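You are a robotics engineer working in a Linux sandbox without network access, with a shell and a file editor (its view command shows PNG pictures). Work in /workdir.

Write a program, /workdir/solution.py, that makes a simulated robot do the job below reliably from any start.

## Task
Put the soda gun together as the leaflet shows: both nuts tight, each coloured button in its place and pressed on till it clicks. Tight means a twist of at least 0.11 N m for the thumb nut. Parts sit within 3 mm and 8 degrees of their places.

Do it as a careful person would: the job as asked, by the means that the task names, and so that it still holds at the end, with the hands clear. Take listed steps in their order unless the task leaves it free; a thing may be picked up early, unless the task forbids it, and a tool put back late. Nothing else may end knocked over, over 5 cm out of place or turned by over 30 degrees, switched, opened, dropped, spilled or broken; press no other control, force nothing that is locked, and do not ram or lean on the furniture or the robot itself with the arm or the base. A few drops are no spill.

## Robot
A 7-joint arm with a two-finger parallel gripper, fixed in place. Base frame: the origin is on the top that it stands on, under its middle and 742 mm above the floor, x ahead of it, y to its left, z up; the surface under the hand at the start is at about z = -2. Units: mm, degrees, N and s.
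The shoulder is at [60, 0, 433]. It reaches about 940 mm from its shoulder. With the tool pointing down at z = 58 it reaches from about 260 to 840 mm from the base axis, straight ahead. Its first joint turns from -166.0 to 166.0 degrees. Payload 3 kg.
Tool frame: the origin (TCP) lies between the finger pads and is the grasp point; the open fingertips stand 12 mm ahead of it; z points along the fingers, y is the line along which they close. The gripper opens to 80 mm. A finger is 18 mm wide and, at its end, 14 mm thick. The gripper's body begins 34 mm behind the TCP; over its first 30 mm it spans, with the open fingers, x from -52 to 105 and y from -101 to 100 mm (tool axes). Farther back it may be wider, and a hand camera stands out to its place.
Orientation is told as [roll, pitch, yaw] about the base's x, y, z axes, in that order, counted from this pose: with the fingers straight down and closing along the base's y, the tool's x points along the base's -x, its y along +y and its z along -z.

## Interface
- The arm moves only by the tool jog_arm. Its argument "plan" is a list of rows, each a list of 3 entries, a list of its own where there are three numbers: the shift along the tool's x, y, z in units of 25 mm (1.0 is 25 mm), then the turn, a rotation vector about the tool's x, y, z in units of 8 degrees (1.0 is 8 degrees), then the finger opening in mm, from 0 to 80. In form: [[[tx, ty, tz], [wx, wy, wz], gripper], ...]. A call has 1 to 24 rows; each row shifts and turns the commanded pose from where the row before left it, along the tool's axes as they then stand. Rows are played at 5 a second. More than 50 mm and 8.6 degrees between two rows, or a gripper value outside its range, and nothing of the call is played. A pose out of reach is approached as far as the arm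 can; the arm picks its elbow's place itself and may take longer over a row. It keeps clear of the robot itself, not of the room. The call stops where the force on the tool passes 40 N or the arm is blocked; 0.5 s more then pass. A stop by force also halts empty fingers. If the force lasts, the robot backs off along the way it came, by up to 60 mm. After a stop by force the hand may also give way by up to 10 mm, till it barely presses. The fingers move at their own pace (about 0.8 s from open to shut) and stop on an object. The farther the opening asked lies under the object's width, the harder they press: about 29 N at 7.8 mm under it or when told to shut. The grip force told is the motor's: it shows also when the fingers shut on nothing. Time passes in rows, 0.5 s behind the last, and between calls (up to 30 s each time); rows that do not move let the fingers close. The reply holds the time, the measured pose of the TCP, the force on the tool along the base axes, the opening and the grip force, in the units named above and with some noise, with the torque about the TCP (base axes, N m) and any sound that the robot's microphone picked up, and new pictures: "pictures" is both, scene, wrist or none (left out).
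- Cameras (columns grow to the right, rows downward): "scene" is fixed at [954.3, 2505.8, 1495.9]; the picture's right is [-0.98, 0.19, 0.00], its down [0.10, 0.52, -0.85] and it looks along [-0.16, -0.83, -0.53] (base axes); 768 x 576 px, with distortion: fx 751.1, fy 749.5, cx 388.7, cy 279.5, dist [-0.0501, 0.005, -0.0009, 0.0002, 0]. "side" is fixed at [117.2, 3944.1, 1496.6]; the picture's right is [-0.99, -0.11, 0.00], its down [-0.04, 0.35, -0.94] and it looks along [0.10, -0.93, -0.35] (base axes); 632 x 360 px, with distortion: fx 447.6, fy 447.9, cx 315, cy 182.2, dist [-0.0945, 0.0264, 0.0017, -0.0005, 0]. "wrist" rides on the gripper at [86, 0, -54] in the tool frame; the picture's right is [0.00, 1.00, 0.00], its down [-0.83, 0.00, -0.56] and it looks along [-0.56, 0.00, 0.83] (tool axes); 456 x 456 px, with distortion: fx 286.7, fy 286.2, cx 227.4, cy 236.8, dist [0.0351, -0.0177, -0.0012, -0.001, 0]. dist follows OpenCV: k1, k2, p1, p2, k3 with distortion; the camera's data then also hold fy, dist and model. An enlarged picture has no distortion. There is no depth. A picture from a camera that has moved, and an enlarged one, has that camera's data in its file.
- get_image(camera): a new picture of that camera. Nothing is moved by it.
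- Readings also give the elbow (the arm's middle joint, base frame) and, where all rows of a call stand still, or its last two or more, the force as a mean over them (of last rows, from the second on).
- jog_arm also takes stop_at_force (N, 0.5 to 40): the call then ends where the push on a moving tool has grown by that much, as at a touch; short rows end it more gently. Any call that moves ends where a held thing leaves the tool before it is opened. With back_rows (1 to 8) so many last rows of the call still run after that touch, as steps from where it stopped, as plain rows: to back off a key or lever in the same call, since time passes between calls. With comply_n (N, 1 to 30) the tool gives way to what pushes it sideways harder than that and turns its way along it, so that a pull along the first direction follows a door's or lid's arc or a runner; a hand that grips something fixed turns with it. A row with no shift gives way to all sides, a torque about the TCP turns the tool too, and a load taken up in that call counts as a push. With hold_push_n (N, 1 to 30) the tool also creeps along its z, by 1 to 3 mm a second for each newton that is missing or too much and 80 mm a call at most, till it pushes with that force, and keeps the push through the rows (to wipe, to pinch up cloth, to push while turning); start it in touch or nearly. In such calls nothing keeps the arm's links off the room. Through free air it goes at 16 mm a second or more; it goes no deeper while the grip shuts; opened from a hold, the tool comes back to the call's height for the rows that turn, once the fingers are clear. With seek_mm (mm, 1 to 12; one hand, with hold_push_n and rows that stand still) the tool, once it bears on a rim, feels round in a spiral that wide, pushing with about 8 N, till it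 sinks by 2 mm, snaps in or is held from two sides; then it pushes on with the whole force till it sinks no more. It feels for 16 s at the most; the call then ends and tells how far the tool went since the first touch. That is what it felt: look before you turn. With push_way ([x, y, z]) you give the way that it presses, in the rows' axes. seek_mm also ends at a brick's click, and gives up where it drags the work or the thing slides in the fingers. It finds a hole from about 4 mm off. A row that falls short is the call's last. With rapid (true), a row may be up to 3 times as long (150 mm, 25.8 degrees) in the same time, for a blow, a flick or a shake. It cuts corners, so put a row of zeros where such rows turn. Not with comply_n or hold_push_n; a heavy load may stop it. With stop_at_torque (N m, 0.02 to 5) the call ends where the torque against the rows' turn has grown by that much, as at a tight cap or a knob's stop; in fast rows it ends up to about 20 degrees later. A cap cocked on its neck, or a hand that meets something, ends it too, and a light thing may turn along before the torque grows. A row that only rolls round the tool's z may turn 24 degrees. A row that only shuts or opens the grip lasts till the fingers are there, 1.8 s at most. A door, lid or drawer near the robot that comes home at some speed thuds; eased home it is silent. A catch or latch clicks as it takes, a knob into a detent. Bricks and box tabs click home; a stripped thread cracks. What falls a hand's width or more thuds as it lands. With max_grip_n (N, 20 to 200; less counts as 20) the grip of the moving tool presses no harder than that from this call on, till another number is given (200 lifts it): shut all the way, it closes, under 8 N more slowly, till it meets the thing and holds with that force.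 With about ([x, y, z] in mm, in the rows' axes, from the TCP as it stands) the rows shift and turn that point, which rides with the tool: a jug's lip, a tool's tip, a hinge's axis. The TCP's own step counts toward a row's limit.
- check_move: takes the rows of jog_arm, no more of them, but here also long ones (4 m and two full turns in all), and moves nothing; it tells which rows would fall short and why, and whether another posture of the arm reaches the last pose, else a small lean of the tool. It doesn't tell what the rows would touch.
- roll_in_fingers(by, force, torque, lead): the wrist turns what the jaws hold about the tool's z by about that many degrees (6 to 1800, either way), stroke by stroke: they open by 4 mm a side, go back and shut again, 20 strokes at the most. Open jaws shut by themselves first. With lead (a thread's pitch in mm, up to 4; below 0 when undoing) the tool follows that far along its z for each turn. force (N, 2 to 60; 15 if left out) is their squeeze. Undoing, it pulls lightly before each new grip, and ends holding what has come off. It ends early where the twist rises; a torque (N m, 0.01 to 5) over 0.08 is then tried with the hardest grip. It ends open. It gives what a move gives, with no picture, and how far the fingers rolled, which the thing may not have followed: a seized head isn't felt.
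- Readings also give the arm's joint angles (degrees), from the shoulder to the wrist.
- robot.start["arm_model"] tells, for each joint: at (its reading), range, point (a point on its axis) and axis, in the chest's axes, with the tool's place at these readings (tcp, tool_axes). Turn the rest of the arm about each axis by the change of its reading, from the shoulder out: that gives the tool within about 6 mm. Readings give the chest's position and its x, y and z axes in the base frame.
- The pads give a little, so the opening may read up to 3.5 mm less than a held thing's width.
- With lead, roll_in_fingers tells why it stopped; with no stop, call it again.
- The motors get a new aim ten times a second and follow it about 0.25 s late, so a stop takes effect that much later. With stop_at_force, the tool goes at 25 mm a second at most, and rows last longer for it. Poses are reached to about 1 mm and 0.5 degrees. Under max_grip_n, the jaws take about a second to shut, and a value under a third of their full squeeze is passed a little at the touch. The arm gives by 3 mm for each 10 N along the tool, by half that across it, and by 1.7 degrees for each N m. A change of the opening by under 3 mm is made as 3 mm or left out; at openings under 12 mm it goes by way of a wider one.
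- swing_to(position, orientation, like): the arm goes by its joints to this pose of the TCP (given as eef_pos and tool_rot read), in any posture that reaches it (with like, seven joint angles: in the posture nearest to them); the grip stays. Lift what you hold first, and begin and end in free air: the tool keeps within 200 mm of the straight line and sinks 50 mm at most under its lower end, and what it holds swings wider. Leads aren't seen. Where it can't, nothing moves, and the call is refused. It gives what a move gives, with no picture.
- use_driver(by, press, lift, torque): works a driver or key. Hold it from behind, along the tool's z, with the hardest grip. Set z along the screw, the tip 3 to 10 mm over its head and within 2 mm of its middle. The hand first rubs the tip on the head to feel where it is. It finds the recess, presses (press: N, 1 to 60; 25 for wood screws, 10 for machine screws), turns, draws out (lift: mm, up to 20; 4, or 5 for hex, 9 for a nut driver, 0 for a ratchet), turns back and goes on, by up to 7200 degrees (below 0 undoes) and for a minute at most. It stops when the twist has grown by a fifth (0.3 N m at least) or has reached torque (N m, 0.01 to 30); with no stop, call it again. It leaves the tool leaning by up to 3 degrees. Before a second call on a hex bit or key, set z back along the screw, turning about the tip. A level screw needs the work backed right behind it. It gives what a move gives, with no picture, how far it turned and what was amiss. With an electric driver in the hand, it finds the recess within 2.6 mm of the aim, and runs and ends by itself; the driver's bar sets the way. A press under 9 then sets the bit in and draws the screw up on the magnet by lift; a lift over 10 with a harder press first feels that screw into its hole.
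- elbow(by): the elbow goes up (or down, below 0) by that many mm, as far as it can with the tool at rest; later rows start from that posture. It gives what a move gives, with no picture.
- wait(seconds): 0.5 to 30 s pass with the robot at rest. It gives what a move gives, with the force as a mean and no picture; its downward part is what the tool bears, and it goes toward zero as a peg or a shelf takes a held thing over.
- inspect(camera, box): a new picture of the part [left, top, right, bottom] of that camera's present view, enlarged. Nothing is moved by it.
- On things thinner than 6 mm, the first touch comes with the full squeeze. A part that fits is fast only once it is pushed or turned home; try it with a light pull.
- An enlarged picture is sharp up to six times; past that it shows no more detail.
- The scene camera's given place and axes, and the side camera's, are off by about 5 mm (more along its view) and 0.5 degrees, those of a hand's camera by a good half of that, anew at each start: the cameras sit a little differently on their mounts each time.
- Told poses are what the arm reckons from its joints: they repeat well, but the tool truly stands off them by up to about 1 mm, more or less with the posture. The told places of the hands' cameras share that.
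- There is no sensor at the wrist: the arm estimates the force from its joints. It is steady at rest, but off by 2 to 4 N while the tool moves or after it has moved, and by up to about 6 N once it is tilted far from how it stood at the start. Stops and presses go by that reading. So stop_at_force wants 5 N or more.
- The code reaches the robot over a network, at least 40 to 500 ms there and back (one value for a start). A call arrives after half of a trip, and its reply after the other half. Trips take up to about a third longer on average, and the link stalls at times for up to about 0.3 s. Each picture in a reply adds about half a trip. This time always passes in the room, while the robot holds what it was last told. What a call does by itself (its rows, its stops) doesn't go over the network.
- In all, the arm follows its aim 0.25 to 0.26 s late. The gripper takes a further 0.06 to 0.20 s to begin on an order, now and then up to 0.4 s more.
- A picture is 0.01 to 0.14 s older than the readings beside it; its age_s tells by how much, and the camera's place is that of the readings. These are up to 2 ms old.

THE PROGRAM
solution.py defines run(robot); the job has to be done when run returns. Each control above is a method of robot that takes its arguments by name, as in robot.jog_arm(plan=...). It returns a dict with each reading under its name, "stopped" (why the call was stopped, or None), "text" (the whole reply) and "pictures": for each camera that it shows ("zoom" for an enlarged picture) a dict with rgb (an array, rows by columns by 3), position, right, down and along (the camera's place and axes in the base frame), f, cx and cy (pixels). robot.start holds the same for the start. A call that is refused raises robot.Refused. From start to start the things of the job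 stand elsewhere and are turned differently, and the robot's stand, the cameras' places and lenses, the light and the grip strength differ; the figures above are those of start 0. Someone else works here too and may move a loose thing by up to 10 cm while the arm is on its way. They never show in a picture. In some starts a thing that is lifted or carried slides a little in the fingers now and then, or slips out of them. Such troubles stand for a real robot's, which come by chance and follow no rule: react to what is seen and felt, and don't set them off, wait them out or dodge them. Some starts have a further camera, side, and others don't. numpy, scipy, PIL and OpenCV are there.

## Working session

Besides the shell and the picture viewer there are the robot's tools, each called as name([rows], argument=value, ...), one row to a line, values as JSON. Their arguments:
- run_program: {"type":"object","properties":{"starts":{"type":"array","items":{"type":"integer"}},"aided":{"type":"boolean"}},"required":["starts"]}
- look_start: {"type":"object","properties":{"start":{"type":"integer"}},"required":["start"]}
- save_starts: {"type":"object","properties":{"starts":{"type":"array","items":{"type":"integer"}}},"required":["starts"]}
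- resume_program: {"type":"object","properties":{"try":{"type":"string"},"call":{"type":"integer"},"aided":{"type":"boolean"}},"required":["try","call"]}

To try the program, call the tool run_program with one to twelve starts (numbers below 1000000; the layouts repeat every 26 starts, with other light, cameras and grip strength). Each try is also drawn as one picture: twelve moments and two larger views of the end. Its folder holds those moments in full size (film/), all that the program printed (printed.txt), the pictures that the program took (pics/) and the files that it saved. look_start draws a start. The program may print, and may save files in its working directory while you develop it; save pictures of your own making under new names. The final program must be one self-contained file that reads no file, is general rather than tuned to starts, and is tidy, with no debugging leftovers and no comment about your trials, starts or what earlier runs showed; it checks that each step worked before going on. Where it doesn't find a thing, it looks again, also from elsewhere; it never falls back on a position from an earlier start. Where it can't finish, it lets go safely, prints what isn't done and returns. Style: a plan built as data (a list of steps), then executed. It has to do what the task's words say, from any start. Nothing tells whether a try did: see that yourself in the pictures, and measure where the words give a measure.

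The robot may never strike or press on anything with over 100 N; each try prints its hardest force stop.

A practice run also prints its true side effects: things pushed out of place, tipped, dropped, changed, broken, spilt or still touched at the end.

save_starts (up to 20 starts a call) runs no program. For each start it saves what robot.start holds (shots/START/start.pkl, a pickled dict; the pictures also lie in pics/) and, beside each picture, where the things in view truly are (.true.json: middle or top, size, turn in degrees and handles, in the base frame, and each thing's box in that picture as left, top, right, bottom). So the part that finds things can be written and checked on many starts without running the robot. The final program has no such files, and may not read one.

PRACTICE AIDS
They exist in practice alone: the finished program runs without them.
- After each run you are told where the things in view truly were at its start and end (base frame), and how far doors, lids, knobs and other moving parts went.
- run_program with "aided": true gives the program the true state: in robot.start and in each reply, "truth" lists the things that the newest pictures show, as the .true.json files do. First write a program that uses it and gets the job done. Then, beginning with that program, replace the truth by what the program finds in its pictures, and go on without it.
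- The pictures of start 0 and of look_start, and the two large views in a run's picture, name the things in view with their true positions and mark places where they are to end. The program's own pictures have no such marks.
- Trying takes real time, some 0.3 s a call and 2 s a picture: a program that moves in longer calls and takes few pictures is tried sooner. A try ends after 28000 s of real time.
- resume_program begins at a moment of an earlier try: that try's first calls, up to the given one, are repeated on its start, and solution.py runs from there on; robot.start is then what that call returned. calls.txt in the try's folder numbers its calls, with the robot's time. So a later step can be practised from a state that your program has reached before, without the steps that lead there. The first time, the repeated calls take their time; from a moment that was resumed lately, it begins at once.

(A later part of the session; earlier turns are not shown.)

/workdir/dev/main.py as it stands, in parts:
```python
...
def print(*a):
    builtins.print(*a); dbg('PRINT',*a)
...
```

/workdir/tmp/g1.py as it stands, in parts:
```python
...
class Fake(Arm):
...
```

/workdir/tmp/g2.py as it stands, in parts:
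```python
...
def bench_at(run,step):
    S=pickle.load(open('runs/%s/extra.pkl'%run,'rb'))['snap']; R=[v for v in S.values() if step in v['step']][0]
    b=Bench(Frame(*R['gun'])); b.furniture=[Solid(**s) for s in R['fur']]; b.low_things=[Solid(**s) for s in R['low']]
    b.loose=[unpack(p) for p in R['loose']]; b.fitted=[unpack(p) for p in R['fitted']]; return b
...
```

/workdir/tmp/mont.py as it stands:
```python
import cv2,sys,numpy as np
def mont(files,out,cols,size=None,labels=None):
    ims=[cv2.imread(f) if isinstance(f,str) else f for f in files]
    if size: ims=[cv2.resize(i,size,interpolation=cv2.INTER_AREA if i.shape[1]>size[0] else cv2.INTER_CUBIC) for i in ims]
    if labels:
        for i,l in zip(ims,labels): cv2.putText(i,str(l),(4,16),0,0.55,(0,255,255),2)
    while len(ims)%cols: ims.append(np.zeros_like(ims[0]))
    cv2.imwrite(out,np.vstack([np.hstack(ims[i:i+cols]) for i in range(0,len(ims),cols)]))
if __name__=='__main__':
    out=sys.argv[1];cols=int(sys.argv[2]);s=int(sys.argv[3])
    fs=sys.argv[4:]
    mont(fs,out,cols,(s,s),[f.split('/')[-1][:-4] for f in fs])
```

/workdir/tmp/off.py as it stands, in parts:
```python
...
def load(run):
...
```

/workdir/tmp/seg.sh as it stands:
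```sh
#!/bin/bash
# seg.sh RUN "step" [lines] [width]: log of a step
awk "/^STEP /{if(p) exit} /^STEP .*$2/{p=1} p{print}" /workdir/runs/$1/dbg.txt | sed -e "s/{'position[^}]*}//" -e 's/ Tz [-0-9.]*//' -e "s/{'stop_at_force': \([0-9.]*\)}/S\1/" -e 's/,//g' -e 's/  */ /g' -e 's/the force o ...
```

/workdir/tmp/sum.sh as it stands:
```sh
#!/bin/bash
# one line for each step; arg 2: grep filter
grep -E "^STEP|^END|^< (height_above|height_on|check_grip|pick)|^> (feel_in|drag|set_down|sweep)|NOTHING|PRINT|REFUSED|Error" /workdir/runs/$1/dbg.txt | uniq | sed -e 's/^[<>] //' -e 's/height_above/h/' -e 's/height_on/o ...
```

```bash
cd /workdir && cat src/85_handler.py src/90_fitter.py
```

```text
# ---------------------------------------------------------------- picking up and putting down

GRIP_TILTS = (0, 15, -15, 28, -28, 38, 45, 52)
REST_TILTS = (-28, 52)  # at which the hand can set a part on the table
WAYS_OUT = np.array([(0, 25), (22, 22), (35, 4)])  # first backward and upward by these, then straight up
# What it costs to hold a part so that it is upright at that tilt; the dear ones need a second grip.
LEAN_COSTS = ((-180, 60), (-128, 36), (-48, 30), (-38, 6), (-28, 0), (55, 0), (75, 8), (85, 30), (152, 30),
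              (180, 60))
LIFT = 55.0
TOUCH = 7.0


def upright_tilt(axis):
    """The hand's tilt at which an axis, given in the tool's frame, points up."""
    return np.degrees(np.arctan2(axis[..., 0], -axis[..., 2]))


def rest_tilt(held):
    """The hand's tilt for setting the part down: on its foot if it will stand, else on its side."""
    tilt = upright_tilt(held.axis)
    if abs(tilt - tilt.clip(*REST_TILTS)) > 65 * held.kind.radius / held.kind.height:
        tilt -= 90 * np.sign(tilt)
    return tilt.clip(*REST_TILTS)


def grip_yaws(part):
    """The yaws at which the fingers can close on the part, and by how much each is askew to it."""
    if part.stance and part.kind is not PLATE:
        return choices(range(0, 360, 10), [0])
    turns, skews = choices((0, 180), (0, -20, 20, -40, 40) if part.kind is VALVE else [0])
    return bearing(part.axes[:, 0] if part.stance else part.axis) + turns + skews, np.abs(skews)


def grips(part):
    """All ways to take the part: the paths down to it, the openings for them, and their costs."""
    kind, headings = part.kind, np.transpose(grip_yaws(part))
    asides = range(-55, 56, 11) if kind is PLATE else (0, -5, 5)
    hold, facing, way, tilts, aside, margin = choices(
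        range(len(kind.holds)), range(len(headings)), range(len(WAYS_OUT)), GRIP_TILTS, asides, (18, 7)
    ).astype(int)
    (low, high, width), (yaws, skews) = np.array(kind.holds)[hold].T, headings[facing].T
    forward = heading(yaws)
    if part.stance:
        tips = part.at((low + 2.5 if part.stance > 0 else high - 2.5)[:, None])
        tips[:, 2] -= aside * (forward @ part.axis) + width / 2 * np.abs(heading(yaws + 90) @ part.axis)
    else:
        tips = part.at((0.4 * low + 0.6 * high)[:, None]) + (2 - kind.radius) * Z
    axes = hand_axes(yaws, tilts)
    pads = tips + np.outer(9 * np.abs(axes[:, 2]).sum(1), Z) + aside[:, None] * forward
    backward, upward = WAYS_OUT[way].T
    back = (backward * np.sign(tilts + 1))[:, None] * forward
    poses = poses_for(pads, 3 * Z, yaws, tilts)
    paths = np.stack([shifted(poses, back + LIFT * Z), shifted(poses, back + np.outer(upward, Z)), poses], 1)
    costs = (3 * hold + np.abs(tilts) / 8 + np.abs(aside) / 2 + 1.5 * way + 1.5 * (margin < 10) + 3 * skews
             + 3 * (kind is BUTTON) * (tilts != 0)
             + np.interp(upright_tilt(part.axis @ axes), *zip(*LEAN_COSTS)))
    return paths, width + margin + skews / 2, costs


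def squeezed(held):
    """A part in the tool's frame, once the pads have centred it and, if it is round, squared it."""
    skew = 0 if held.kind is PLATE else np.degrees(np.arcsin(held.axis[1]))
    return held.nudged(np.r_[-held.middle[1] * Y, skew * unit(np.cross(Y, held.axis))])


class Handler:
    """Takes parts from the table, and lowers them on to things."""

    def __init__(self, pilot, scout):
        self.pilot, self.scout, self.arm, self.bench = pilot, scout, pilot.arm, pilot.bench
        self.way_out, self.clear_height = [], None  # back to free air: through these poses, then up

    def pick(self, part):
        """Takes the part, after a last look at it from above the grip."""
        arm, pilot = self.arm, self.pilot
        paths, openings, costs = grips(part)
        hidden = self.bench.free_sight(part.middle, eyes_at(paths[:, 0])) < 6
        obstacles = self.bench.obstacles(but=part)

        def room(index):
            load = part.relative_to(paths[index, -1, :3], hand_axes(*paths[index, -1, 3:]))
            return pilot.room_along(paths[index], obstacles, openings[index], load)

        pilot.open_wide()
        index = pilot.approach(paths, costs + 3 * hidden, room)
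        seen = part if hidden[index] else self.look_again(part)
        self.bench.loose.remove(part)
        hover, near, pose = shifted(paths[index], seen.middle - part.middle)
        self.way_out, self.clear_height = [near], hover[2]
        try:
            arm.grip(openings[index])
            arm.move(near, shifted(pose, 3 * unit(near - pose)[:3]), stop_at_force=12)
            arm.move(pose, step=1.5, stop_at_force=12)
            held = seen.relative_to(arm.place, arm.axes)
            arm.grip(0)
            if not any(-4 < arm.width - width < 1.5 for _, _, width in part.kind.holds):
                raise Trouble(f"the fingers missed the {part.kind.name}")
        except Trouble:
            self.scout.lose(seen)
            arm.grip(openings[index])
            raise
        pilot.held = squeezed(held)
        self.rise()

    def drag_costs(self, part, shifts):
        """Low for short shifts that give the fingers room; infinite where the part would hit something."""
        obstacles, (paths, openings, _) = self.bench.obstacles(but=part), grips(part)
        poses = np.unique(paths[paths[:, -1, 4] == 0, -1], axis=0)
        poses, costs = poses[::len(poses) // 60 + 1], []
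        for shift in shifts:
            gaps = clearance(part.skin + np.linspace(0, shift, 6)[:, None], obstacles)
            rooms = self.pilot.hand_room(poses[:, :3] + shift, hand_axes(*poses[:, 3:].T), obstacles, openings[0])
            blocked = (gaps < gaps[0].clip(max=0) - 2).any()
            costs.append(np.inf if blocked else norm(shift) / 8 - 2 * min(rooms.max(), 5))
        return np.array(costs)

    def drag(self, part):
        """Draws a part that cannot be gripped toward open ground, with the shut fingers on its top."""
        arm, obstacles = self.arm, self.bench.obstacles(but=part)
        lengths, ways = choices((16, 30, 44), range(0, 360, 30))
        shifts = lengths[:, None] * heading(ways + grip_yaws(part)[0][0])
        which, yaws, aside, beside = choices(range(len(shifts)), range(0, 360, 15), (0, -5, 5),
                                             (0, -10, 10)).astype(int)
        shifts, costs = shifts[which], self.drag_costs(part, shifts)[which] + np.hypot(aside, beside) / 4
        top = part.middle + (part.kind.height / 2 if part.stance else part.kind.radius) * Z
        poses = poses_for(top, np.c_[aside, beside, 0 * yaws + 12], yaws, 0 * yaws)
        paths = np.stack([shifted(poses, LIFT * Z), poses, shifted(poses, shifts)], 1)
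        arm.grip(0)
        index = self.pilot.approach(paths, costs, lambda index: self.pilot.room_along(paths[index], obstacles, 0))
        hover, pose, _ = paths[index]
        self.scout.lose(part, shifts[index] / 2)
        self.clear_height = hover[2]
        arm.move(shifted(pose, 9 * Z), stop_at_force=12)
        arm.go(shifted(pose, -6 * Z), step=0.6, stop_at_force=5)
        arm.move(shifted(arm.pose, shifts[index] - 1.5 * Z), step=3, stop_at_force=20)
        self.rise()

    def look_again(self, part):
        """The part as it is seen from here; it is given up as lost if it has gone."""
        shot = self.pilot.snapshot(part.middle, 22 + part.kind.radius)
        seen = refine(slide(part, shot, 3, Z), [shot], ON_TABLE[:3], (1, 0.5))
        if seen.score < FAIR or norm(seen.middle - part.middle) > 3:
            self.scout.lose(part)
            raise Trouble(f"the {part.kind.name} is no longer where it was")
        return seen

    def check_grip(self):
        """Looks how the held part sits between the fingers."""
        arm = self.arm
        part = self.pilot.held.moved(arm.place, arm.axes)
        shot = arm.shoot(part.middle, 20 + part.kind.radius)
        closing, still = arm.axes[:, 1], np.zeros(3)
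        freedom = np.array([np.r_[np.cross(closing, Z), still], np.r_[closing / 2, still],
                            np.r_[still, 2 * closing], np.r_[2 * Z, still]])
        seen = refine(part, [shot], freedom[:3])
        best = seen.score + 0.1
        for lean in range(-40, 41, 8):
            slid = refine(slide(part.nudged(np.r_[still, lean * closing]), shot, 12), [shot], freedom, (0.7, 0.4))
            if slid.score - abs(lean) / 150 > best:
                seen, best = slid, slid.score - abs(lean) / 150
        if seen.score < FAINT:
            raise Trouble(f"the {part.kind.name} does not sit well in the fingers")
        self.pilot.held = seen.relative_to(arm.place, arm.axes)

    def carry(self, targets, yaws, tilt, opening, costs=0):
        """Brings the held part's middle above the best of the targets, and gives that target."""
        held, obstacles = self.pilot.held, self.bench.obstacles()
        poses = poses_for(targets, held.middle, yaws, np.full(len(yaws), tilt))
        paths = np.stack([shifted(poses, LIFT * Z), poses], 1)
        return targets[self.pilot.approach(
            paths, costs, lambda index: self.pilot.room_along(paths[index], obstacles, opening))]

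    def lower(self, target, tilt, free, depth):
        """Lowers the held part: quickly till it is free mm above the target, then feeling its way."""
        arm = self.arm
        pose = poses_for(target, self.pilot.held.middle, bearing(arm.aim_axes[:, 1]) - 90, tilt)
        self.clear_height = pose[2] + LIFT
        arm.move(shifted(pose, (free + 15) * Z), shifted(pose, (free + 2) * Z), step=12)
        arm.move(shifted(pose, free * Z), step=1.5)
        arm.go(shifted(pose, (free - depth) * Z), step=1.2, stop_at_force=TOUCH)

    def height_above(self, target):
        return (self.arm.place + self.arm.axes @ self.pilot.held.middle - target)[2]

    def feel_in(self):
        """Feels round for the seat, with a part that bears on its rim."""
        self.arm.hold_still(3, hold_push_n=8, seek_mm=4, push_way=(-Z @ self.arm.axes).tolist())

    def let_go(self, opening):
        self.arm.grip(opening)
        self.pilot.held = None
        self.rise()

    def rise(self):
        """Takes the hand back into free air."""
        if self.clear_height is not None:
            poses = self.way_out or [np.r_[self.arm.aim_place, self.arm.pose[3:]]]
            self.way_out = []
            self.arm.move(*poses, np.r_[poses[-1][:2], self.clear_height, poses[-1][3:]], step=12)
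            self.clear_height = None

    def set_down(self, tilt):
        """Puts the held part on a free spot of the table, from where it can be taken anew."""
        held, table, up = self.pilot.held, self.bench.table, hand_axes(0, tilt)[2]
        lowest = ((held.middle - finger_skin(0)) @ up).max() + 1.5
        height = max(abs(up @ held.axis) * held.kind.height / 2 + norm(np.cross(up, held.axis)) * held.kind.radius,
                     lowest)
        xs, ys, yaws = choices(range(-360, 361, 40), range(-160, 241, 40), range(0, 360, 45))
        spots = table.at(np.c_[xs, ys, np.full(len(xs), height)])
        obstacles = self.bench.obstacles()
        free = clearance(spots, obstacles, 200) - held.kind.radius
        costs = ((70 - free).clip(0) / 8 + (170 - clearance(spots + 70 * Z, self.bench.large_things, 170)) / 12
                 + np.hypot(xs, ys) / 150 + np.abs(norm((spots - SHOULDER)[:, :2], axis=1) - 480) / 70)
        opening = self.arm.width + 20
        spot = self.carry(spots, yaws, tilt, opening, np.where(free > 25, costs, np.inf))
        self.lower(spot, tilt, 10, 10 + height - lowest)
        self.scout.lose(replace(held, middle=spot))
        self.let_go(opening)

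    def recover(self):
        """Gets the hand back into free air, and empties it."""
        self.arm.hold_still(2)
        if self.pilot.held and self.arm.width < 4:
            self.scout.lose(self.pilot.held.moved(self.arm.place, self.arm.axes))
            self.pilot.held = None
        self.rise()
        if self.pilot.held:
            with suppress(Trouble):
                self.check_grip()
            try:
                self.set_down(rest_tilt(self.pilot.held))
            except NoWay:
                self.set_down(0)


# ---------------------------------------------------------------- putting the gun together

TIGHT = 0.11  # N m
PRESS = 33.0
TRIES = 9


@dataclass(frozen=True)
class Fitting:
    """How a kind of part goes on. Heights are counted from where the part ends up.

    entry: where it first meets the gun. release: down to where the fingers take it.
    caught: below which it is surely in or on its seat. rest: the most that is left once it is let go.
    """
    entry: float
    release: float
    caught: float
    rest: float
    opening: float


FITTINGS = {VALVE: Fitting(18, 8, 14, 3, 18), PLATE: Fitting(18, -2, 6, 2.5, 68),
            NUT: Fitting(9, 2, 7.6, 8.2, 27), BUTTON: Fitting(8, 0, 5, 4.5, 22)}


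@dataclass(frozen=True)
class Seat:
    """Where the foot of a part ends up, in the gun's frame."""
    kind: object
    foot: tuple
    colour: str = None


class Fitter:
    """The actions that the plan is made of. Each raises Trouble unless it is seen to have worked."""

    def __init__(self, robot):
        self.arm = Arm(robot)
        self.bench = self.pilot = self.scout = self.handler = None
        self.offered = {}  # the part that was last brought to each seat

    def find_gun(self):
        self.bench = Bench(measure_gun(self.arm))
        self.pilot = Pilot(self.arm, self.bench)
        self.scout = Scout(self.pilot)
        self.handler = Handler(self.pilot, self.scout)
        self.scout.map_furniture()

    def seated(self, seat):
        """The part as it is to end up."""
        return standing(seat.kind, self.bench.gun.at(seat.foot), self.bench.gun.yaw)

    def height_on(self, seat, limit):
        """How much too high the part on the seat is; infinite if none is seen there.

        As long as that seems to be over the limit, the seat is pictured from another side.
        """
        part = replace(self.seated(seat), sunk=-1 - seat.foot[2])
        top, radius = part.at(seat.kind.height), 18 + seat.kind.radius
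        shots, height = [], np.inf
        while height > limit and len(shots) < 3:
            shots.append(self.pilot.look(top, radius, 170, shots) if shots else self.pilot.snapshot(top, radius))
            toward = unit(shots[-1].eye - top) * [1, 1, 0]
            seen = likeliest(slide(part.moved(lift * Z, np.eye(3)), shots[-1], 2, toward) for lift in (0, 3, 6))
            if seen.score > FAIR and norm(toward) > 0.37:
                height = min(height, (seen.middle - part.middle)[2])
        return height

    def fetch(self, seat):
        """Takes a part for the seat, the one with most room round it first."""
        parts = self.scout.find(seat.kind, seat.colour)
        parts.sort(key=lambda part: -clearance(part.middle + 15 * Z, self.bench.obstacles(but=part)))
        for part in parts:
            with suppress(NoWay):
                self.handler.pick(part)
                return
        self.handler.drag(parts[0])
        raise Trouble(f"the {seat.kind.name} had to be drawn clear first")

    def offer(self, seat):
        """Lowers the held part on to its seat, and lets it go once it has caught."""
        handler, pilot, fitting = self.handler, self.pilot, FITTINGS[seat.kind]
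        if abs(pilot.held.axis[1]) > 0.05 or norm(pilot.held.middle) > 30:
            raise Trouble(f"the {seat.kind.name} needs a better grip")
        target = self.seated(seat).middle
        yaws = self.bench.gun.yaw + np.arange(0, 360, 180 if seat.kind is PLATE else 7.5)
        handler.carry(np.tile(target + max(fitting.release, 0) * Z, (len(yaws), 1)), yaws,
                      upright_tilt(pilot.held.axis), fitting.opening)
        handler.check_grip()
        tilt = upright_tilt(pilot.held.axis)
        if abs(tilt - self.arm.pose[4]) > 12:
            raise Trouble(f"the {seat.kind.name} has turned in the fingers")
        self.offered[seat] = pilot.held
        handler.lower(target, tilt, fitting.entry + 4, fitting.entry + 4 - fitting.release)
        if handler.height_above(target) > fitting.caught:
            handler.feel_in()
        if handler.height_above(target) > fitting.caught:
            raise Trouble(f"the {seat.kind.name} did not go on")
        handler.let_go(fitting.opening)

    def put_on(self, seat):
        """Fetches a part and puts it on its seat."""
        rest = FITTINGS[seat.kind].rest
        if seat not in self.offered or self.height_on(seat, rest) > rest:
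            self.fetch(seat)
            self.offer(seat)
            if self.height_on(seat, rest) > rest:
                self.scout.lose(self.seated(seat))
                raise Trouble(f"the {seat.kind.name} is not on its seat")
        self.bench.fitted.append(replace(self.seated(seat), colour=self.offered[seat].colour))

    def reach_down(self, tips, opening):
        """Brings the upright fingers' tips down to that point, and gives their pose."""
        self.arm.grip(opening)
        yaws = self.arm.pose[3] + np.arange(0, 360, 15)
        poses = poses_for(tips, 12 * Z, yaws, 0 * yaws)
        paths = np.stack([shifted(poses, 45 * Z), poses], 1)
        solids = self.bench.large_things
        _, pose = paths[self.pilot.approach(
            paths, 0, lambda index: self.pilot.room_along(paths[index], solids, opening))]
        self.handler.clear_height = pose[2] + 45
        self.arm.move(shifted(pose, 14 * Z), step=12)
        self.arm.move(pose, step=3, stop_at_force=12)
        return pose

    def run_down(self, seat):
        """Rolls the nut down its stud, till it is seen on the plate and the twist has risen."""
        firm, rest = False, FITTINGS[NUT].rest
        for _ in range(8):
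            height = self.height_on(seat, 1.5 if firm else rest)
            if firm and height <= 1.5:
                return
            if height > rest:
                self.bench.fitted.pop()
                self.put_on(seat)
            self.reach_down(self.seated(seat).at(15 + np.clip(height, 0, 5) / 2), 32)
            firm = self.arm.roll(by=900, lead=0.8, torque=TIGHT + 0.03)
            self.handler.rise()
        raise Trouble("the nut does not go down")

    def tighten(self, seat):
        """Turns the nut on with the hardest grip till the fingers slip, and then tries its twist."""
        arm = self.arm
        self.reach_down(self.seated(seat).at(14.2), 29)
        for _ in range(4):
            arm.twist(arm.linkage.low[6] + 65 - arm.joints[6])
            arm.grip(0)
            arm.twist(180)
            arm.grip(29)
        firm = arm.roll(by=360, force=40, torque=TIGHT + 0.015)
        self.handler.rise()
        if not firm:
            raise Trouble("the nut is not tight yet")

    def press(self, seat):
        """Presses the button on with the shut fingers, and listens for its click."""
        self.arm.heard = ""
        pose = self.reach_down(self.seated(seat).at(BUTTON.height + 6), 0)
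        self.arm.go(shifted(pose, -23 * Z), step=1.05, stop_at_force=PRESS)
        self.handler.rise()
        limit = 2.5 if "snap" in self.arm.heard or "click" in self.arm.heard else 0.8
        if self.height_on(seat, limit) > limit:
            raise Trouble("the button has not clicked home")

    def stand_clear(self):
        self.pilot.look(self.bench.gun.origin, 100, 330)

    def recover(self):
        if self.handler:
            self.handler.recover()


@dataclass(frozen=True)
class Step:
    name: str
    action: object
    arguments: tuple = ()


def make_plan():
    """The leaflet's steps, in its order."""
    valves = [Seat(VALVE, tuple(bore - 18 * Z)) for bore in BORES]
    nuts = [Seat(NUT, tuple(stud + 6 * Z)) for stud in STUDS]
    buttons = [Seat(BUTTON, tuple(bore + 10 * Z), colour) for bore, colour in zip(BORES, COLOURS)]
    plan = [Step("find the gun", Fitter.find_gun)]
    for number, seat in enumerate(valves, 1):
        plan += [Step(f"put in valve {number}", Fitter.put_on, (seat,))]
    plan += [Step("put on the button plate", Fitter.put_on, (Seat(PLATE, (0, 0, 0)),))]
    for number, seat in enumerate(nuts, 1):
        plan += [Step(f"put on thumb nut {number}", Fitter.put_on, (seat,)),
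                 Step(f"run down thumb nut {number}", Fitter.run_down, (seat,)),
                 Step(f"tighten thumb nut {number}", Fitter.tighten, (seat,))]
    for seat in buttons:
        plan += [Step(f"put on the {seat.colour} button", Fitter.put_on, (seat,)),
                 Step(f"press the {seat.colour} button home", Fitter.press, (seat,))]
    return plan + [Step("take the hand away", Fitter.stand_clear)]


def carry_out(step, fitter, setbacks):
    """Tries the step several times, and tells whether it was done."""
    for _ in range(TRIES):
        try:
            step.action(fitter, *step.arguments)
            return True
        except setbacks as setback:
            print(f"{step.name}: {setback}")
        for _ in range(3):
            with suppress(*setbacks):
                fitter.recover()
                break
    return False


def run(robot):
    fitter, plan = Fitter(robot), make_plan()
    for index, step in enumerate(plan):
        if not carry_out(step, fitter, (Trouble, robot.Refused)):
            print("Not done: " + "; ".join(left.name for left in plan[index:]))
            return
    print("The soda gun is put together.")
```

```bash
cd /workdir && ls runs | tail -14; bash tmp/sum.sh 032_start213 green 1500; bash tmp/seg.sh 032_start213 "on the green" 90 170
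```

```text
031_start227
031_start230
032_start141
032_start189
032_start200
032_start209
032_start212
032_start213
032_start217
032_start220
032_start222
032_start237
032_start239
032_start244
 green button #833;pk [-2. 0. 9.7] 15;PRINT green button: injected drop;pk [-0.2 0. 8.7] 0;PRINT green button: no clear way was found;cg [-0.7 0.2 8.7] -1;set_down ;cg [-0.6 0.2 8.7] -0;set_down ;cg [-0.6 0.2 8.7] -1;set_down ;sweep ;PRINT green button: button is still in hand;cg [-0.6 0.2 8.7] -1;set_down ;cg [-0.6 0.2 8.7] -1;set_down ;cg [-0.6 0.2 8.7] -1;set_down ;sweep ;PRINT green button: button is still in hand;cg [-0.6 0.2 8.7] -1;set_down ;cg [-0.6 0.2 8.7] -1;set_down ;cg [-0.6 0.2 8.7] -1;set_down ;sweep ;PRINT green button: button is still in hand;cg [-0.6 0.2 8.7] -1;set_down ;cg [-0.6 0.2 8.7] -1;set_down ;cg [-0.6 0.2 8.7] -1;set_down ;sweep ;PRINT green button: button is still in hand;cg [-0.6 0.2 8.7] -1;set_down ;cg [-0.6 0.2 8.7] -1;set_down ;cg [-0.6 0.2 8.7] -1;set_down ;sweep ;PRINT green button: button is still in hand;cg [-0.7 0.2 8.7] -1;set_down ;cg [-0.6 0.2 8.7] -1;set_down ;cg [-0.6 0.2 8.7] -1;set_down ;PRINT Not done: green button; press green button home; take hand away;END;

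STEP put on the green button call 833 real 2294
> pick button+1 [-290.1 -28.7 -63.5] s0.68
 #834 1532.9 jog2 g80 [451.4 221.7 154.8] [-0.3 0.2 1.5] F [0.7 -0.5 -0.2] w 80.0 0.1 q [29 18 0 145 0 16 28]
 #835 1534.8 swing_to [389.4 -19.1 159.8] [0.1 15.0 10.1] F [-0.2 -0.8 -0.7] w 80.0 0.1 q [24 8 -25 158 2 28 -12]
 #836 1536.2 swing_to [304.5 -14.0 71.9] [-0.3 14.8 9.9] F [0.4 -0.7 1.1] w 80.0 0.0 q [10 24 -6 166 13 3 -18]
 #837 check every row is in reach
> look_again button+1 [-290.1 -28.7 -63.5] s0.68
 #839 pic 147 look_again
< look_again button+1 [-290.2 -28.7 -63.5] s0.65
 #840 1539.2 jog2 g34 [305.0 -13.9 72.0] [0.0 15.3 10.0] F [0.2 -0.9 1.1] w 34.2 0.1 q [10 24 -6 166 12 4 -19]
 #841 1542.3 jog2 g34 S12 [284.7 -17.0 19.2] [0.0 15.3 10.0] F [-0.7 -1.7 0.9] w 34.2 0.0 q [3 38 0 163 12 -7 -19]
 #842 1543.3 jog2 g34 S12 [282.7 -18.2 16.6] [-0.3 14.9 10.0] F [0.8 -2.1 0.7] w 34.2 0.0 q [3 39 0 163 12 -8 -19]
 #843 1544.8 jog2 g0 [282.8 -17.7 17.2] [-0.3 14.9 10.0] F [0.8 -1.7 0.4] w 15.1 28.3 q [3 39 0 163 12 -8 -19]
 #844 1546.6 jog6 g0 [304.9 -13.5 72.3] [0.0 15.2 10.1] F [0.0 -1.5 -1.3] w 15.1 27.7 q [9 24 -6 166 12 4 -18]
< pick held [-2. 0. 9.7] lean 15
 #845 1550.2 jog4 g0 S12 [325.9 17.2 118.3] [0.0 15.1 10.0] F [-0.5 -2.1 0.4] w 15.1 28.2 q [21 12 -13 166 8 15 -11]
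INJECT drop at [325.9 17.2 118.3]
 #846 1551.4 jog2 g21.1 [325.4 17.1 117.8] [0.0 15.1 10.1] F [-1.1 -2.3 0.4] w 21.2 0.1 q [21 13 -13 166 8 15 -11] heard: thud
 #847 1552.6 jog2 g0 [325.4 17.1 117.7] [0.0 15.1 10.1] F [-1.1 -2.4 0.3] w 0.0 20.8 q [21 13 -13 166 8 15 -11]
PRINT put on the green button: injected drop
> recover
 #848 1553.7 jog2 g0 [325.4 17.1 117.8] [0.0 15.1 10.1] F [-1.1 -2.3 0.3] w 0.0 20.7 q [21 13 -13 166 8 15 -11]
> examine button+1 [-235.6 -35.8 -60. ] s1.00
 #849 1555.3 jog2 g80 [325.4 17.1 117.7] [0.0 15.1 10.1] F [-1.2 -2.3 0.4] w 79.6 0.0 q [21 13 -13 166 8 15 -11]
 #850 1556.7 swing_to [359.3 16.8 92.9] [-0.1 30.0 0.1] F [-1.0 -1.8 -0.6] w 79.6 0.0 q [1 23 0 149 1 36 1]
 #852 pic 148 examine
 #853 1562.6 swing_to [388.3 -46.5 124.6] [0.0 -20.1 135.0] F [-0.5 -0.3 0.1] w 79.6 0.1 q [-24 16 13 154 16 27 -162]
 #855 pic 149 examine
< examine button+1 [-235.9 -36. -63.8] s0.65 [ 63. 119. 65.]
> pick button+1 [-235.9 -36. -63.8] s0.65
 #856 1569.2 swing_to [388.2 -46.0 160.4] [0.1 -20.1 134.9] F [0.3 -0.2 0.1] w 79.6 0.0 q [-25 9 13 156 16 33 -161]
 #857 1573.0 swing_to [389.2 21.0 160.4] [-0.1 0.2 40.1] F [-0.1 -1.3 0.5] w 79.6 0.0 q [5 5 -1 167 0 7 -36]
 #858 1574.4 swing_to [324.9 16.8 69.7] [-0.1 0.2 40.2] F [0.4 -1.4 1.2] w 79.6 0.0 q [4 29 0 169 0 -19 -36]
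 #859 check every row is in reach
> look_again button+1 [-235.9 -36. -63.8] s0.65
 #861 pic 150 look_again
< look_again button+1 [-235.5 -35.7 -63.8] s0.54
 #862 1577.4 jog2 g34 [325.0 16.8 69.9] [-0.1 0.2 40.2] F [0.2 -1.5 1.1] w 34.2 0.0 q [4 29 0 169 0 -19 -36]
 #863 1580.2 jog2 g34 S12 [324.4 17.0 17.7] [-0.1 0.2 40.2] F [-0.8 -0.3 1.9] w 34.2 0.1 q [4 43 0 163 0 -26 -35]
 #864 1581.2 jog2 g34 S12 [324.6 17.1 15.0] [-0.1 0.2 40.2] F [-0.2 -0.5 0.9] w 34.2 0.1 q [4 44 0 162 0 -27 -35]
 #865 1582.8 jog2 g0 [324.8 17.1 15.2] [0.1 -0.1 39.8] F [-1.2 -0.7 1.8] w 14.9 27.5 q [3 44 0 162 0 -27 -35]
 #866 1584.6 jog6 g0 [324.6 17.1 69.9] [0.0 -0.1 39.8] F [-0.2 -0.7 -0.1] w 14.9 28.2 q [3 29 0 169 0 -19 -35]
< pick held [-0.2 0. 8.7] lean 0
PRINT put on the green button: no clear way was found
> recover
 #867 1586.3 jog2 g0 [324.6 17.1 69.6] [0.1 -0.1 39.8] F [0.2 -0.9 0.1] w 14.9 27.9 q [3 29 0 169 0 -19 -35]
> check_grip
 #869 pic 151 check_grip
< check_grip held [-0.7 0.2 8.7] lean -1
> set_down 
> set_down 
> recover
 #870 1618.6 jog2 g0 [324.6 17.1 69.6] [0.1 -0.1 39.8] F [0.2 -0.9 -0.1] w 14.9 28.2 q [3 29 0 169 0 -19 -35]
> check_grip
 #872 pic 152 check_grip
< check_grip held [-0.6 0.2 8.7] lean -0
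> set_down 
> set_down 
> recover
 #873 1650.9 jog2 g0 [324.6 17.1 69.6] [0.1 -0.1 39.8] F [0.3 -0.9 0.0] w 14.9 27.6 q [3 29 0 169 0 -19 -35]
> check_grip
 #875 pic 153 check_grip
< check_grip held [-0.6 0.2 8.7] lean -1
> set_down 
> set_down 
> sweep 
PRINT put on the green button: the button is still in the hand
> recover
 #876 1683.2 jog2 g0 [324.6 17.1 69.6] [0.1 -0.1 39.8] F [0.3 -1.0 -0.1] w 14.9 28.1 q [3 29 0 169 0 -19 -35]
> check_grip
 #878 pic 154 check_grip
< check_grip held [-0.6 0.2 8.7] lean -1
> set_down 
> set_down 
> recover
 #879 1715.5 jog2 g0 [324.6 17.1 69.6] [0.1 -0.1 39.8] F [0.4 -0.9 0.1] w 14.9 27.8 q [3 29 0 169 0 -19 -35]
> check_grip
 #881 pic 155 check_grip
< check_grip held [-0.6 0.2 8.7] lean -1
> set_down 
> set_down 
> recover
 #882 1747.8 jog2 g0 [324.6 17.1 69.6] [0.1 -0.1 39.8] F [0.3 -0.8 0.0] w 14.9 27.9 q [3 29 0 169 0 -19 -35]
> check_grip
 #884 pic 156 check_grip
< check_grip held [-0.6 0.2 8.7] lean -1
> set_down 
> set_down 
> sweep 
PRINT put on the green button: the button is still in the hand
```

```bash
cd /workdir && cat dev/hook.py dev/main.py tmp/g2.py tmp/g3.py tmp/v2.py
```

```text
import pickle, time, builtins
np.set_printoptions(precision=2, suppress=True, linewidth=200, legacy='1.25')
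LOG=[]; TAG=['']; T0=time.time()
def dbg(*a):
    with open('dbg.txt','a') as f: builtins.print(*a,file=f)
class Spy:
    def __init__(s,robot):
        s.r=robot; s.start=robot.start; s.Refused=robot.Refused; s.last=robot.start; s.n=0; s.truth={}
        if 'wrist' not in (robot.start.get('pictures') or {}):
            s.start=dict(robot.start,pictures=robot.get_image(camera='wrist')['pictures'])
    def __getattr__(s,name):
        def call(**k):
            s.n+=1
            try: r=getattr(s.r,name)(**k)
            except s.Refused as e:
                dbg('   #%d'%s.n,'REFUSED',name,{a:b for a,b in k.items() if a!='plan'},e); raise
            if 'eef_pos' in r:
                s.last=r
                ex=[l[:330] for l in r['text'].split('\n') if l.split(':')[0] not in ('t','eef_pos','tool_rot','ft_force','torque','width','gripper_force','joint angles','elbow','chest position','chest axes','mean force',"joints allow a turn about the tool's z of")]
                dbg('   #%d'%s.n,r['t'],name if name!='jog_arm' else 'jog%d g%g'%(len(k['plan']),k['plan'][-1][2]),{a:(np.round(b,1).tolist() if a!='like' else np.round(b).astype(int).tolist()) for a,b in k.items() if a not in('plan','orientation')} or '',r['eef_pos'],r['tool_rot'],'F',r['ft_force'],'Tz',r['torque'][2],'w',r['width'],r['gripper_force'],'q',[int(q) for q in r['joint angles']],*ex)
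            elif name=='check_move': dbg('   #%d'%s.n,'check',r['text'][:200])
            for kind,v in (r.get('pictures') or {}).items():
                l=dict(v,rgb=cv2.imencode('.png',v['rgb'])[1],kind=kind,tag=TAG[0],p=np.array(s.last['eef_pos']),rot=s.last['tool_rot'],q=s.last['joint angles'],width=s.last['width'],truth=r.get('truth'),call=s.n)
                LOG.append(l); dbg('   #%d'%s.n,'pic',len(LOG)-1,TAG[0])
            return r
        return call
def save(**extra):
    pickle.dump(LOG,open('log.pkl','wb')); pickle.dump(extra,open('extra.pkl','wb'))
import traceback
STATE={}; SNAP={}
def print(*a):
    builtins.print(*a); dbg('PRINT',*a)
def P(p):
    g=STATE['f'].bench.gun
    return '%s%+d %s s%.2f'%(p.kind.name,p.stance,g.local(p.middle).round(1),p.score)
def pack(p): return dict(p.__dict__,kind=p.kind.name)
def unpack(d): return Part(**dict(d,kind={k.name:k for k in KINDS}[d['kind']]))
def trace(cls,name,after=None):
    f=getattr(cls,name)
    def g(self,*a,**k):
        old=TAG[0]; TAG[0]=name
        dbg('>',name,*[P(x) if isinstance(x,Part) else '' for x in a])
        try: r=f(self,*a,**k)
        finally: TAG[0]=old
        if after: dbg('<',name,after(self,r))
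        return r
    setattr(cls,name,g)
def H(s,r=None):
    h=s.pilot.held
    return 'held %s lean %.0f'%(h.middle.round(1),upright_tilt(h.axis)) if h else ''
trace(Scout,'sweep',lambda s,r:' | '.join(P(p) for p in sorted(r,key=lambda p:-p.score)[:24] if p.score>0.2))
trace(Scout,'map_furniture'); trace(Scout,'examine',lambda s,r:P(s.bench.loose[-1])+' %s'%s.bench.loose[-1].colour.round() if r else 'NOTHING')
trace(Handler,'pick',H); trace(Handler,'look_again',lambda s,r:P(r)); trace(Handler,'check_grip',H); trace(Handler,'feel_in'); trace(Handler,'set_down'); trace(Handler,'recover')
trace(Handler,'height_above',lambda s,r:'%.1f'%r); trace(Fitter,'height_on',lambda s,r:'%.1f s%.2f'%(r,STATE['best'].score))
if hasattr(Handler,'drag'): trace(Handler,'drag')
_refine=refine
def refine(part,shots,*a):
    r=_refine(part,shots,*a)
    if TAG[0]=='examine' and r.score>0.3:
        dbg('  refine',len(shots),P(r),'d',r.middle-part.middle)
    if TAG[0] in('look_again','examine') and LOG: LOG[-1].setdefault('parts',[]).append((pack(part),pack(r)))
    return r
_cg=Handler.check_grip
def cg(s):
    p=s.pilot.held.moved(s.arm.place,s.arm.axes)
    try: _cg(s)
    finally: LOG[-1]['parts']=[(pack(p),pack(s.pilot.held.moved(s.arm.place,s.arm.axes)))]
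Handler.check_grip=cg
_likeliest=likeliest
def likeliest(parts):
    r=STATE['best']=_likeliest(parts)
    if TAG[0]=='height_on': LOG[-1].setdefault('parts',[]).append((pack(r),pack(r)))
    return r
_carry=carry_out
def carry_out(step,f,sb):
    STATE['f']=f; n=f.arm.robot.n
    if f.bench:
        b=f.bench
        SNAP[n]=dict(step=step.name,mount=f.arm.mount,gun=(b.gun.origin,b.gun.yaw),fur=[s.__dict__ for s in b.furniture],low=[s.__dict__ for s in b.low_things],rest=[s.__dict__ for s in b.plate_rest],loose=[pack(p) for p in b.loose],fitted=[pack(p) for p in b.fitted])
    if RESUME and not STATE.get('on'):
        if step.name!=RESUME['step']: return True
        STATE['on']=1; R=RESUME; f.arm.mount=R['mount']; b=f.bench=Bench(Frame(*R['gun'])); b.furniture=[Solid(**s) for s in R['fur']]; b.low_things=[Solid(**s) for s in R['low']]
        b.plate_rest=[Solid(**s) for s in R.get('rest',[])]
        b.loose=[unpack(p) for p in R['loose']]; b.fitted=[unpack(p) for p in R['fitted']]
        f.pilot=Pilot(f.arm,b); f.scout=Scout(f.pilot); f.handler=Handler(f.pilot,f.scout)
    if STOP and STOP in step.name: return False
    dbg('STEP',step.name,'call',n,'real %.0f'%(time.time()-T0)); TAG[0]=step.name
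    return _carry(step,f,sb)
_run=run
def run(robot):
    try: _run(Spy(robot))
    except Exception as e:
        dbg(traceback.format_exc()); print('CRASH',repr(e))
    f=STATE['f']; dbg('END real %.0f'%(time.time()-T0))
    save(snap=SNAP,**(dict(mount=f.arm.mount,gun=(f.bench.gun.origin,f.bench.gun.yaw)) if f.bench else {}))
import sys; sys.argv=['x']; __name__='m'
exec(open('/workdir/tmp/g1.py').read())
def unpack(d): return Part(**dict(d,kind={k.name:k for k in KINDS}[d['kind']]))
def bench_at(run,step):
    S=pickle.load(open('runs/%s/extra.pkl'%run,'rb'))['snap']; R=[v for v in S.values() if step in v['step']][0]
    b=Bench(Frame(*R['gun'])); b.furniture=[Solid(**s) for s in R['fur']]; b.low_things=[Solid(**s) for s in R['low']]
    b.loose=[unpack(p) for p in R['loose']]; b.fitted=[unpack(p) for p in R['fitted']]; return b
def trypick(b,part):
    arm=Fake(start); pilot=Pilot(arm,b); t=time.time()
    paths,op,costs=grips(part); obs=b.obstacles(but=part)
    def load_(i): return part.relative_to(paths[i,-1,:3],hand_axes(*paths[i,-1,3:]))
    def room(i): return pilot.room_along(paths[i],obs,op[i],load_(i))
    try: i=pilot.approach(paths,costs,room)
    except NoWay: print('NOWAY %.0fs'%(time.time()-t)); return
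    h=pilot.held=squeezed(load_(i)); arm.width=part.kind.holds[0][2]
    print('grip',b.table.local(paths[i,-1,:3]).round(1),paths[i,-1,3:].round(),'cost %.0f op %d room %.1f'%(costs[i],op[i],room(i)),'held',h.middle.round(1),h.axis.round(2),'lean %.0f rest %.0f'%(upright_tilt(h.axis),rest_tilt(h)),'%.0fs'%(time.time()-t))
    hd=Handler(pilot,Scout(pilot)); hd.lower=lambda *a:print('   lower',b.table.local(a[0]).round(),a[1:]); hd.let_go=lambda o:0
    try: hd.set_down(rest_tilt(h))
    except NoWay: print('   set_down NOWAY')
if not globals().get("LIB"):
    PL=pickle.load(open('tmp/pl.pkl','rb'))
    for (run,i),(m,a) in PL.items():
        b=bench_at(run,'button plate'); old=[p for p in b.loose if p.kind is PLATE][0]; b.loose.remove(old); b.low_things.append(PLATE_REST.moved(old.middle,old.axes))
        print(run,i,end=' '); trypick(b,Part(PLATE,m,a))
    b=bench_at('031_start216','valve 6'); p=[p for p in b.loose if p.kind is VALVE][0]; b.loose.remove(p); trypick(b,p)
    b=bench_at('031_start222','orange'); trypick(b,Part(BUTTON,b.gun.at([-294.6,133.1,-63.5]),turn(180*X)))
    b=bench_at('031_start209','red'); trypick(b,Part(BUTTON,b.gun.at([52.8,-57.8,-63.5]),turn(180*X)))
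    for a in range(0,360,45): trypick(b,Part(BUTTON,b.gun.at([-100,180,-62]),axes_about(heading(float(a)))))
LIB=1; exec(open('/workdir/tmp/g2.py').read())
Fake.grip=Fake.move=Fake.go=lambda s,*a,**k:True
def trydrag(b,part):
    pilot=Pilot(Fake(start),b); sc=Scout(pilot); h=Handler(pilot,sc); h.rise=lambda:0; t=time.time()
    try: h.drag(part)
    except NoWay: print('   drag NOWAY %.0fs'%(time.time()-t)); return
    sh=2*(sc.last_seen[0].middle-part.middle)*[1,1,0]; print('   drag',(sh@turn(b.gun.yaw*Z)).round(),'%.0fs'%(time.time()-t),end=' '); trypick(b,replace(part,middle=part.middle+sh))
PL=pickle.load(open('tmp/pl.pkl','rb'))
def plate_bench(run):
    b=bench_at(run,'button plate'); old=[p for p in b.loose if p.kind is PLATE][0]; b.loose.remove(old); b.add(old); b.loose.remove(old); return b,old
for (run,i),(m,a) in list(PL.items())[1:]:
    b,old=plate_bench(run); print(run,i,end=' '); trypick(b,Part(PLATE,m,a)); trydrag(b,Part(PLATE,m,a))
for run in ('029_start189','027_start141','026_start7'):
    b,old=plate_bench(run); print(run,end=' '); trypick(b,old); trydrag(b,old)
b=bench_at('031_start220','red')
for a in (0,45,90,135):
    p=Part(BUTTON,b.gun.at([-192.4,77.6,-62]),axes_about(heading(a+b.gun.yaw))); print(a,end=' '); trypick(b,p); trydrag(b,p)
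for x,y in ((0,30),(-90,10),(-140,-30),(80,-28)):
    p=Part(BUTTON,b.gun.at([x,y,-60.5]),np.eye(3)); print(x,y,end=' '); trypick(b,p); trydrag(b,p)
"""v2.py cols w RUN:idx ... pictures from several runs with the best logged fit"""
exec(open('/workdir/tmp/off.py').read())
def unpack(d): return Part(**dict(d,kind={k.name:k for k in KINDS}[d['kind']]))
ims=[];lab=[]
for a in sys.argv[3:]:
    run,idx=a.split('@'); S,ex,gun=load(run)
    for i in eval('list(np.r_[%s])'%idx):
        s=S[i]; im=bgr(s); sc=0
        if s.l.get('parts'):
            p=max((unpack(r) for _,r in s.l['parts']),key=lambda p:p.score); sc=p.score; dots(im,s,p.edges(s.eye)[0][::2])
        ims.append(im); lab.append('%s %d %s %.2f'%(run[9:],i,s.tag[:8],sc))
w=int(sys.argv[2]); mont(ims,'tmp/a.png',int(sys.argv[1]),(w,w),lab)
```

```bash
cd /workdir && cat tmp/g1.py tmp/off.py | head -80; cat > tmp/g4.py <<'E'
LIB=1; exec(open('/workdir/tmp/g2.py').read())
b=bench_at('032_start213','on the green'); b.loose=[]
arm=Fake(start); print(arm.linkage.low,arm.linkage.high)
L=pickle.load(open('runs/032_start213/log.pkl','rb')); l=L[152]; print(l['q'],l['p'],l['rot'])
E
python3 tmp/g4.py
```

```text
exec(open('/workdir/tmp/off.py').read())
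import os,json
class Fake(Arm):
    def __init__(s,start):
        s.linkage=Linkage(start); s.width=80; s.opening=80; s.n=0; s.swing(s.linkage.postures_for(np.array([450,0,430,0,0.]))[0])
    def can_follow(s,p): return True
    def swing(s,q):
        s.joints=q; (s.place,),(s.axes,),_,_=s.linkage.frames(q[None]); s.n+=1; return True
if not os.path.exists('tmp/lay.pkl'):
    D={}
    for st,run in sorted(RUNS.items()):
        S,ex,gun=load(run); b=Bench(gun); W=[masked(s,gun) for s in S if s.tag=='wide']
        tr=list(ex['truth'])
        for f in glob.glob('shots/%d/pics/*.true.json'%st): tr+=json.load(open(f))['things']
        D[st%26]=dict(st=st,gun=(gun.origin,gun.yaw),fur=[s.__dict__ for s in spot_leaflet(W,b.table)],rack=[s.__dict__ for s in spot_rack(W,b.table)],truth=tr)
    pickle.dump(D,open('tmp/lay.pkl','wb'))
D=pickle.load(open('tmp/lay.pkl','rb'))
start=pickle.load(open('shots/0/start.pkl','rb'))
def world(l):
    d=D[l]; b=Bench(Frame(*d['gun'])); b.furniture=[Solid(**s) for s in d['fur']]; b.low_things+=[Solid(**s) for s in d['rack']]
    for t in d['truth']:
        k={'valve':VALVE,'thumb nut':NUT,'button plate':PLATE}.get(t['name'],BUTTON if t['name'].endswith(' button') else None)
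        c=np.array(t['centre'])
        if k and not any(norm(p.middle-c)<6 for p in b.loose):
            lying=k is VALVE and t['foot_top_z'][1]-t['foot_top_z'][0]<25
            b.loose.append(Part(k,c,axes_about(heading(b.gun.yaw+{21:92.,23:-105.,15:-5.}[l])) if lying else turn(t['yaw']*Z)))
    return b
if __name__=='__main__':
  for l in sorted(D)[int(sys.argv[1])::2]:
    b=world(l); arm=Fake(start); pilot=Pilot(arm,b); out=[]; t0=time.time(); N=len(b.loose)
    for kind in KINDS:
        for part in sorted([p for p in b.loose if p.kind is kind], key=lambda one: -clearance(one.middle + 15 * Z, b.obstacles(one))):
            paths,op,costs=grips(part); hidden=b.free_sight(part.middle,eyes_at(paths[:,0]))<6; obs=b.obstacles(but=part); n=[0]
            def room(i):
                n[0]+=1
                return pilot.room_along(paths[i],obs,op[i],part.relative_to(paths[i,-1,:3],hand_axes(*paths[i,-1,3:])))
            tag='%s%s(%d,%d)r%d'%(kind.name[:1] if kind is not PLATE else 'P','' if part.stance else 'L',*b.gun.local(part.middle)[:2],norm((part.middle-SHOULDER)[:2]))
            try:
                i=pilot.approach(paths,costs+3*hidden,room)
                if costs[i]>5 or room(i)<5 or hidden[i] or abs(arm.joints[[2,4]]).max()>60: out.append('%s t%d c%.0f o%d rm%.1f q%d,%d%s'%(tag,paths[i,0,4],costs[i],op[i],room(i),*arm.joints[[2,4]],' H'*int(hidden[i])))
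            except NoWay: out.append(tag+' NOWAY n%d'%n[0])
            b.loose.remove(part)
    print(l,N,'%.0fs'%(time.time()-t0),' | '.join(out),flush=True)
import sys,glob,pickle,time
sys.path.insert(0,'/workdir/tmp')
from mont import mont
for f in sorted(glob.glob('/workdir/src/*.py')): exec(compile(open(f).read(),f,'exec'))
np.set_printoptions(precision=2, suppress=True, linewidth=200, legacy='1.25')
class Lazy(Shot):
    def __init__(s,l,mount): s.tag=l['tag']; s._l=l; s._m=mount
    def __getattr__(s,k):
        if 'l' in s.__dict__: raise AttributeError(k)
        l=s.l=dict(s._l)
        if l['rgb'].ndim<3: l['rgb']=cv2.imdecode(l['rgb'],1)
        Shot.__init__(s,l,s._m); return getattr(s,k)
def load(run):
    if '/' not in run: run='/workdir/runs/'+run
    L=pickle.load(open(run+'/log.pkl','rb')); ex=pickle.load(open(run+'/extra.pkl','rb'))
    S=[Lazy(l,ex.get('mount',np.zeros(6))) for l in L]
    truth={}
    for l in L:
        for t in l['truth'] or []: truth[(t['name'],)+tuple(t['centre'])]=t
    ex['truth']=list(truth.values())
    return S,ex,Frame(*ex['gun']) if 'gun' in ex else None
def ortho(s,o,ax,ay,xr,yr,k):
    A,B=np.meshgrid(np.arange(xr[0],xr[1],1/k),np.arange(yr[1],yr[0],-1/k))
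    P=o+A[...,None]*ax+B[...,None]*ay
    return (sample(s.rgb,s.pixels(P))*s.shows(P,0)[...,None])[...,::-1].astype(np.uint8).copy()
def bgr(s,k=1): return cv2.resize(s.l['rgb'][...,::-1].copy(),None,fx=k,fy=k,interpolation=cv2.INTER_CUBIC)
def dots(im,s,P,k=1,c=(0,255,0),r=1):
    for u in s.pixels(np.asarray(P).reshape(-1,3)):
        if abs(u).max()<5000: cv2.circle(im,tuple(np.round(((u+.5)*k-.5)*8).astype(int).tolist()),int(r*8),c,-1,cv2.LINE_AA,3)
    return im
RUNS={int(r.split('start')[1]):r for r in glob.glob('/workdir/runs/009_*')+glob.glob('/workdir/runs/010_*')+['/workdir/runs/008_start11'] if not r.endswith('start1')}
def grid(im,xr,yr,k,step=20):
    for x in range(int(np.ceil(xr[0]/step))*step,xr[1],step):
        u=int((x-xr[0])*k); im[::4,u]=(0,255,255); cv2.putText(im,str(x),(u+1,10),0,0.33,(0,255,0),1)
    for y in range(int(np.ceil((yr[0]+1)/step))*step,yr[1],step):
        v=int((yr[1]-y)*k); im[v,::4]=(0,255,255); cv2.putText(im,str(y),(1,v-1),0,0.33,(0,255,0),1)
    return im
[-160.  -95. -160.   10. -160.  -29. -205.] [160.  95. 160. 170. 160. 175. 115.]
[3.8, 29.9, -0.4, 169.9, -0.8, -19.8, -35.5] [324.6  17.1  69.6] [0.1, -0.1, 39.8]
```

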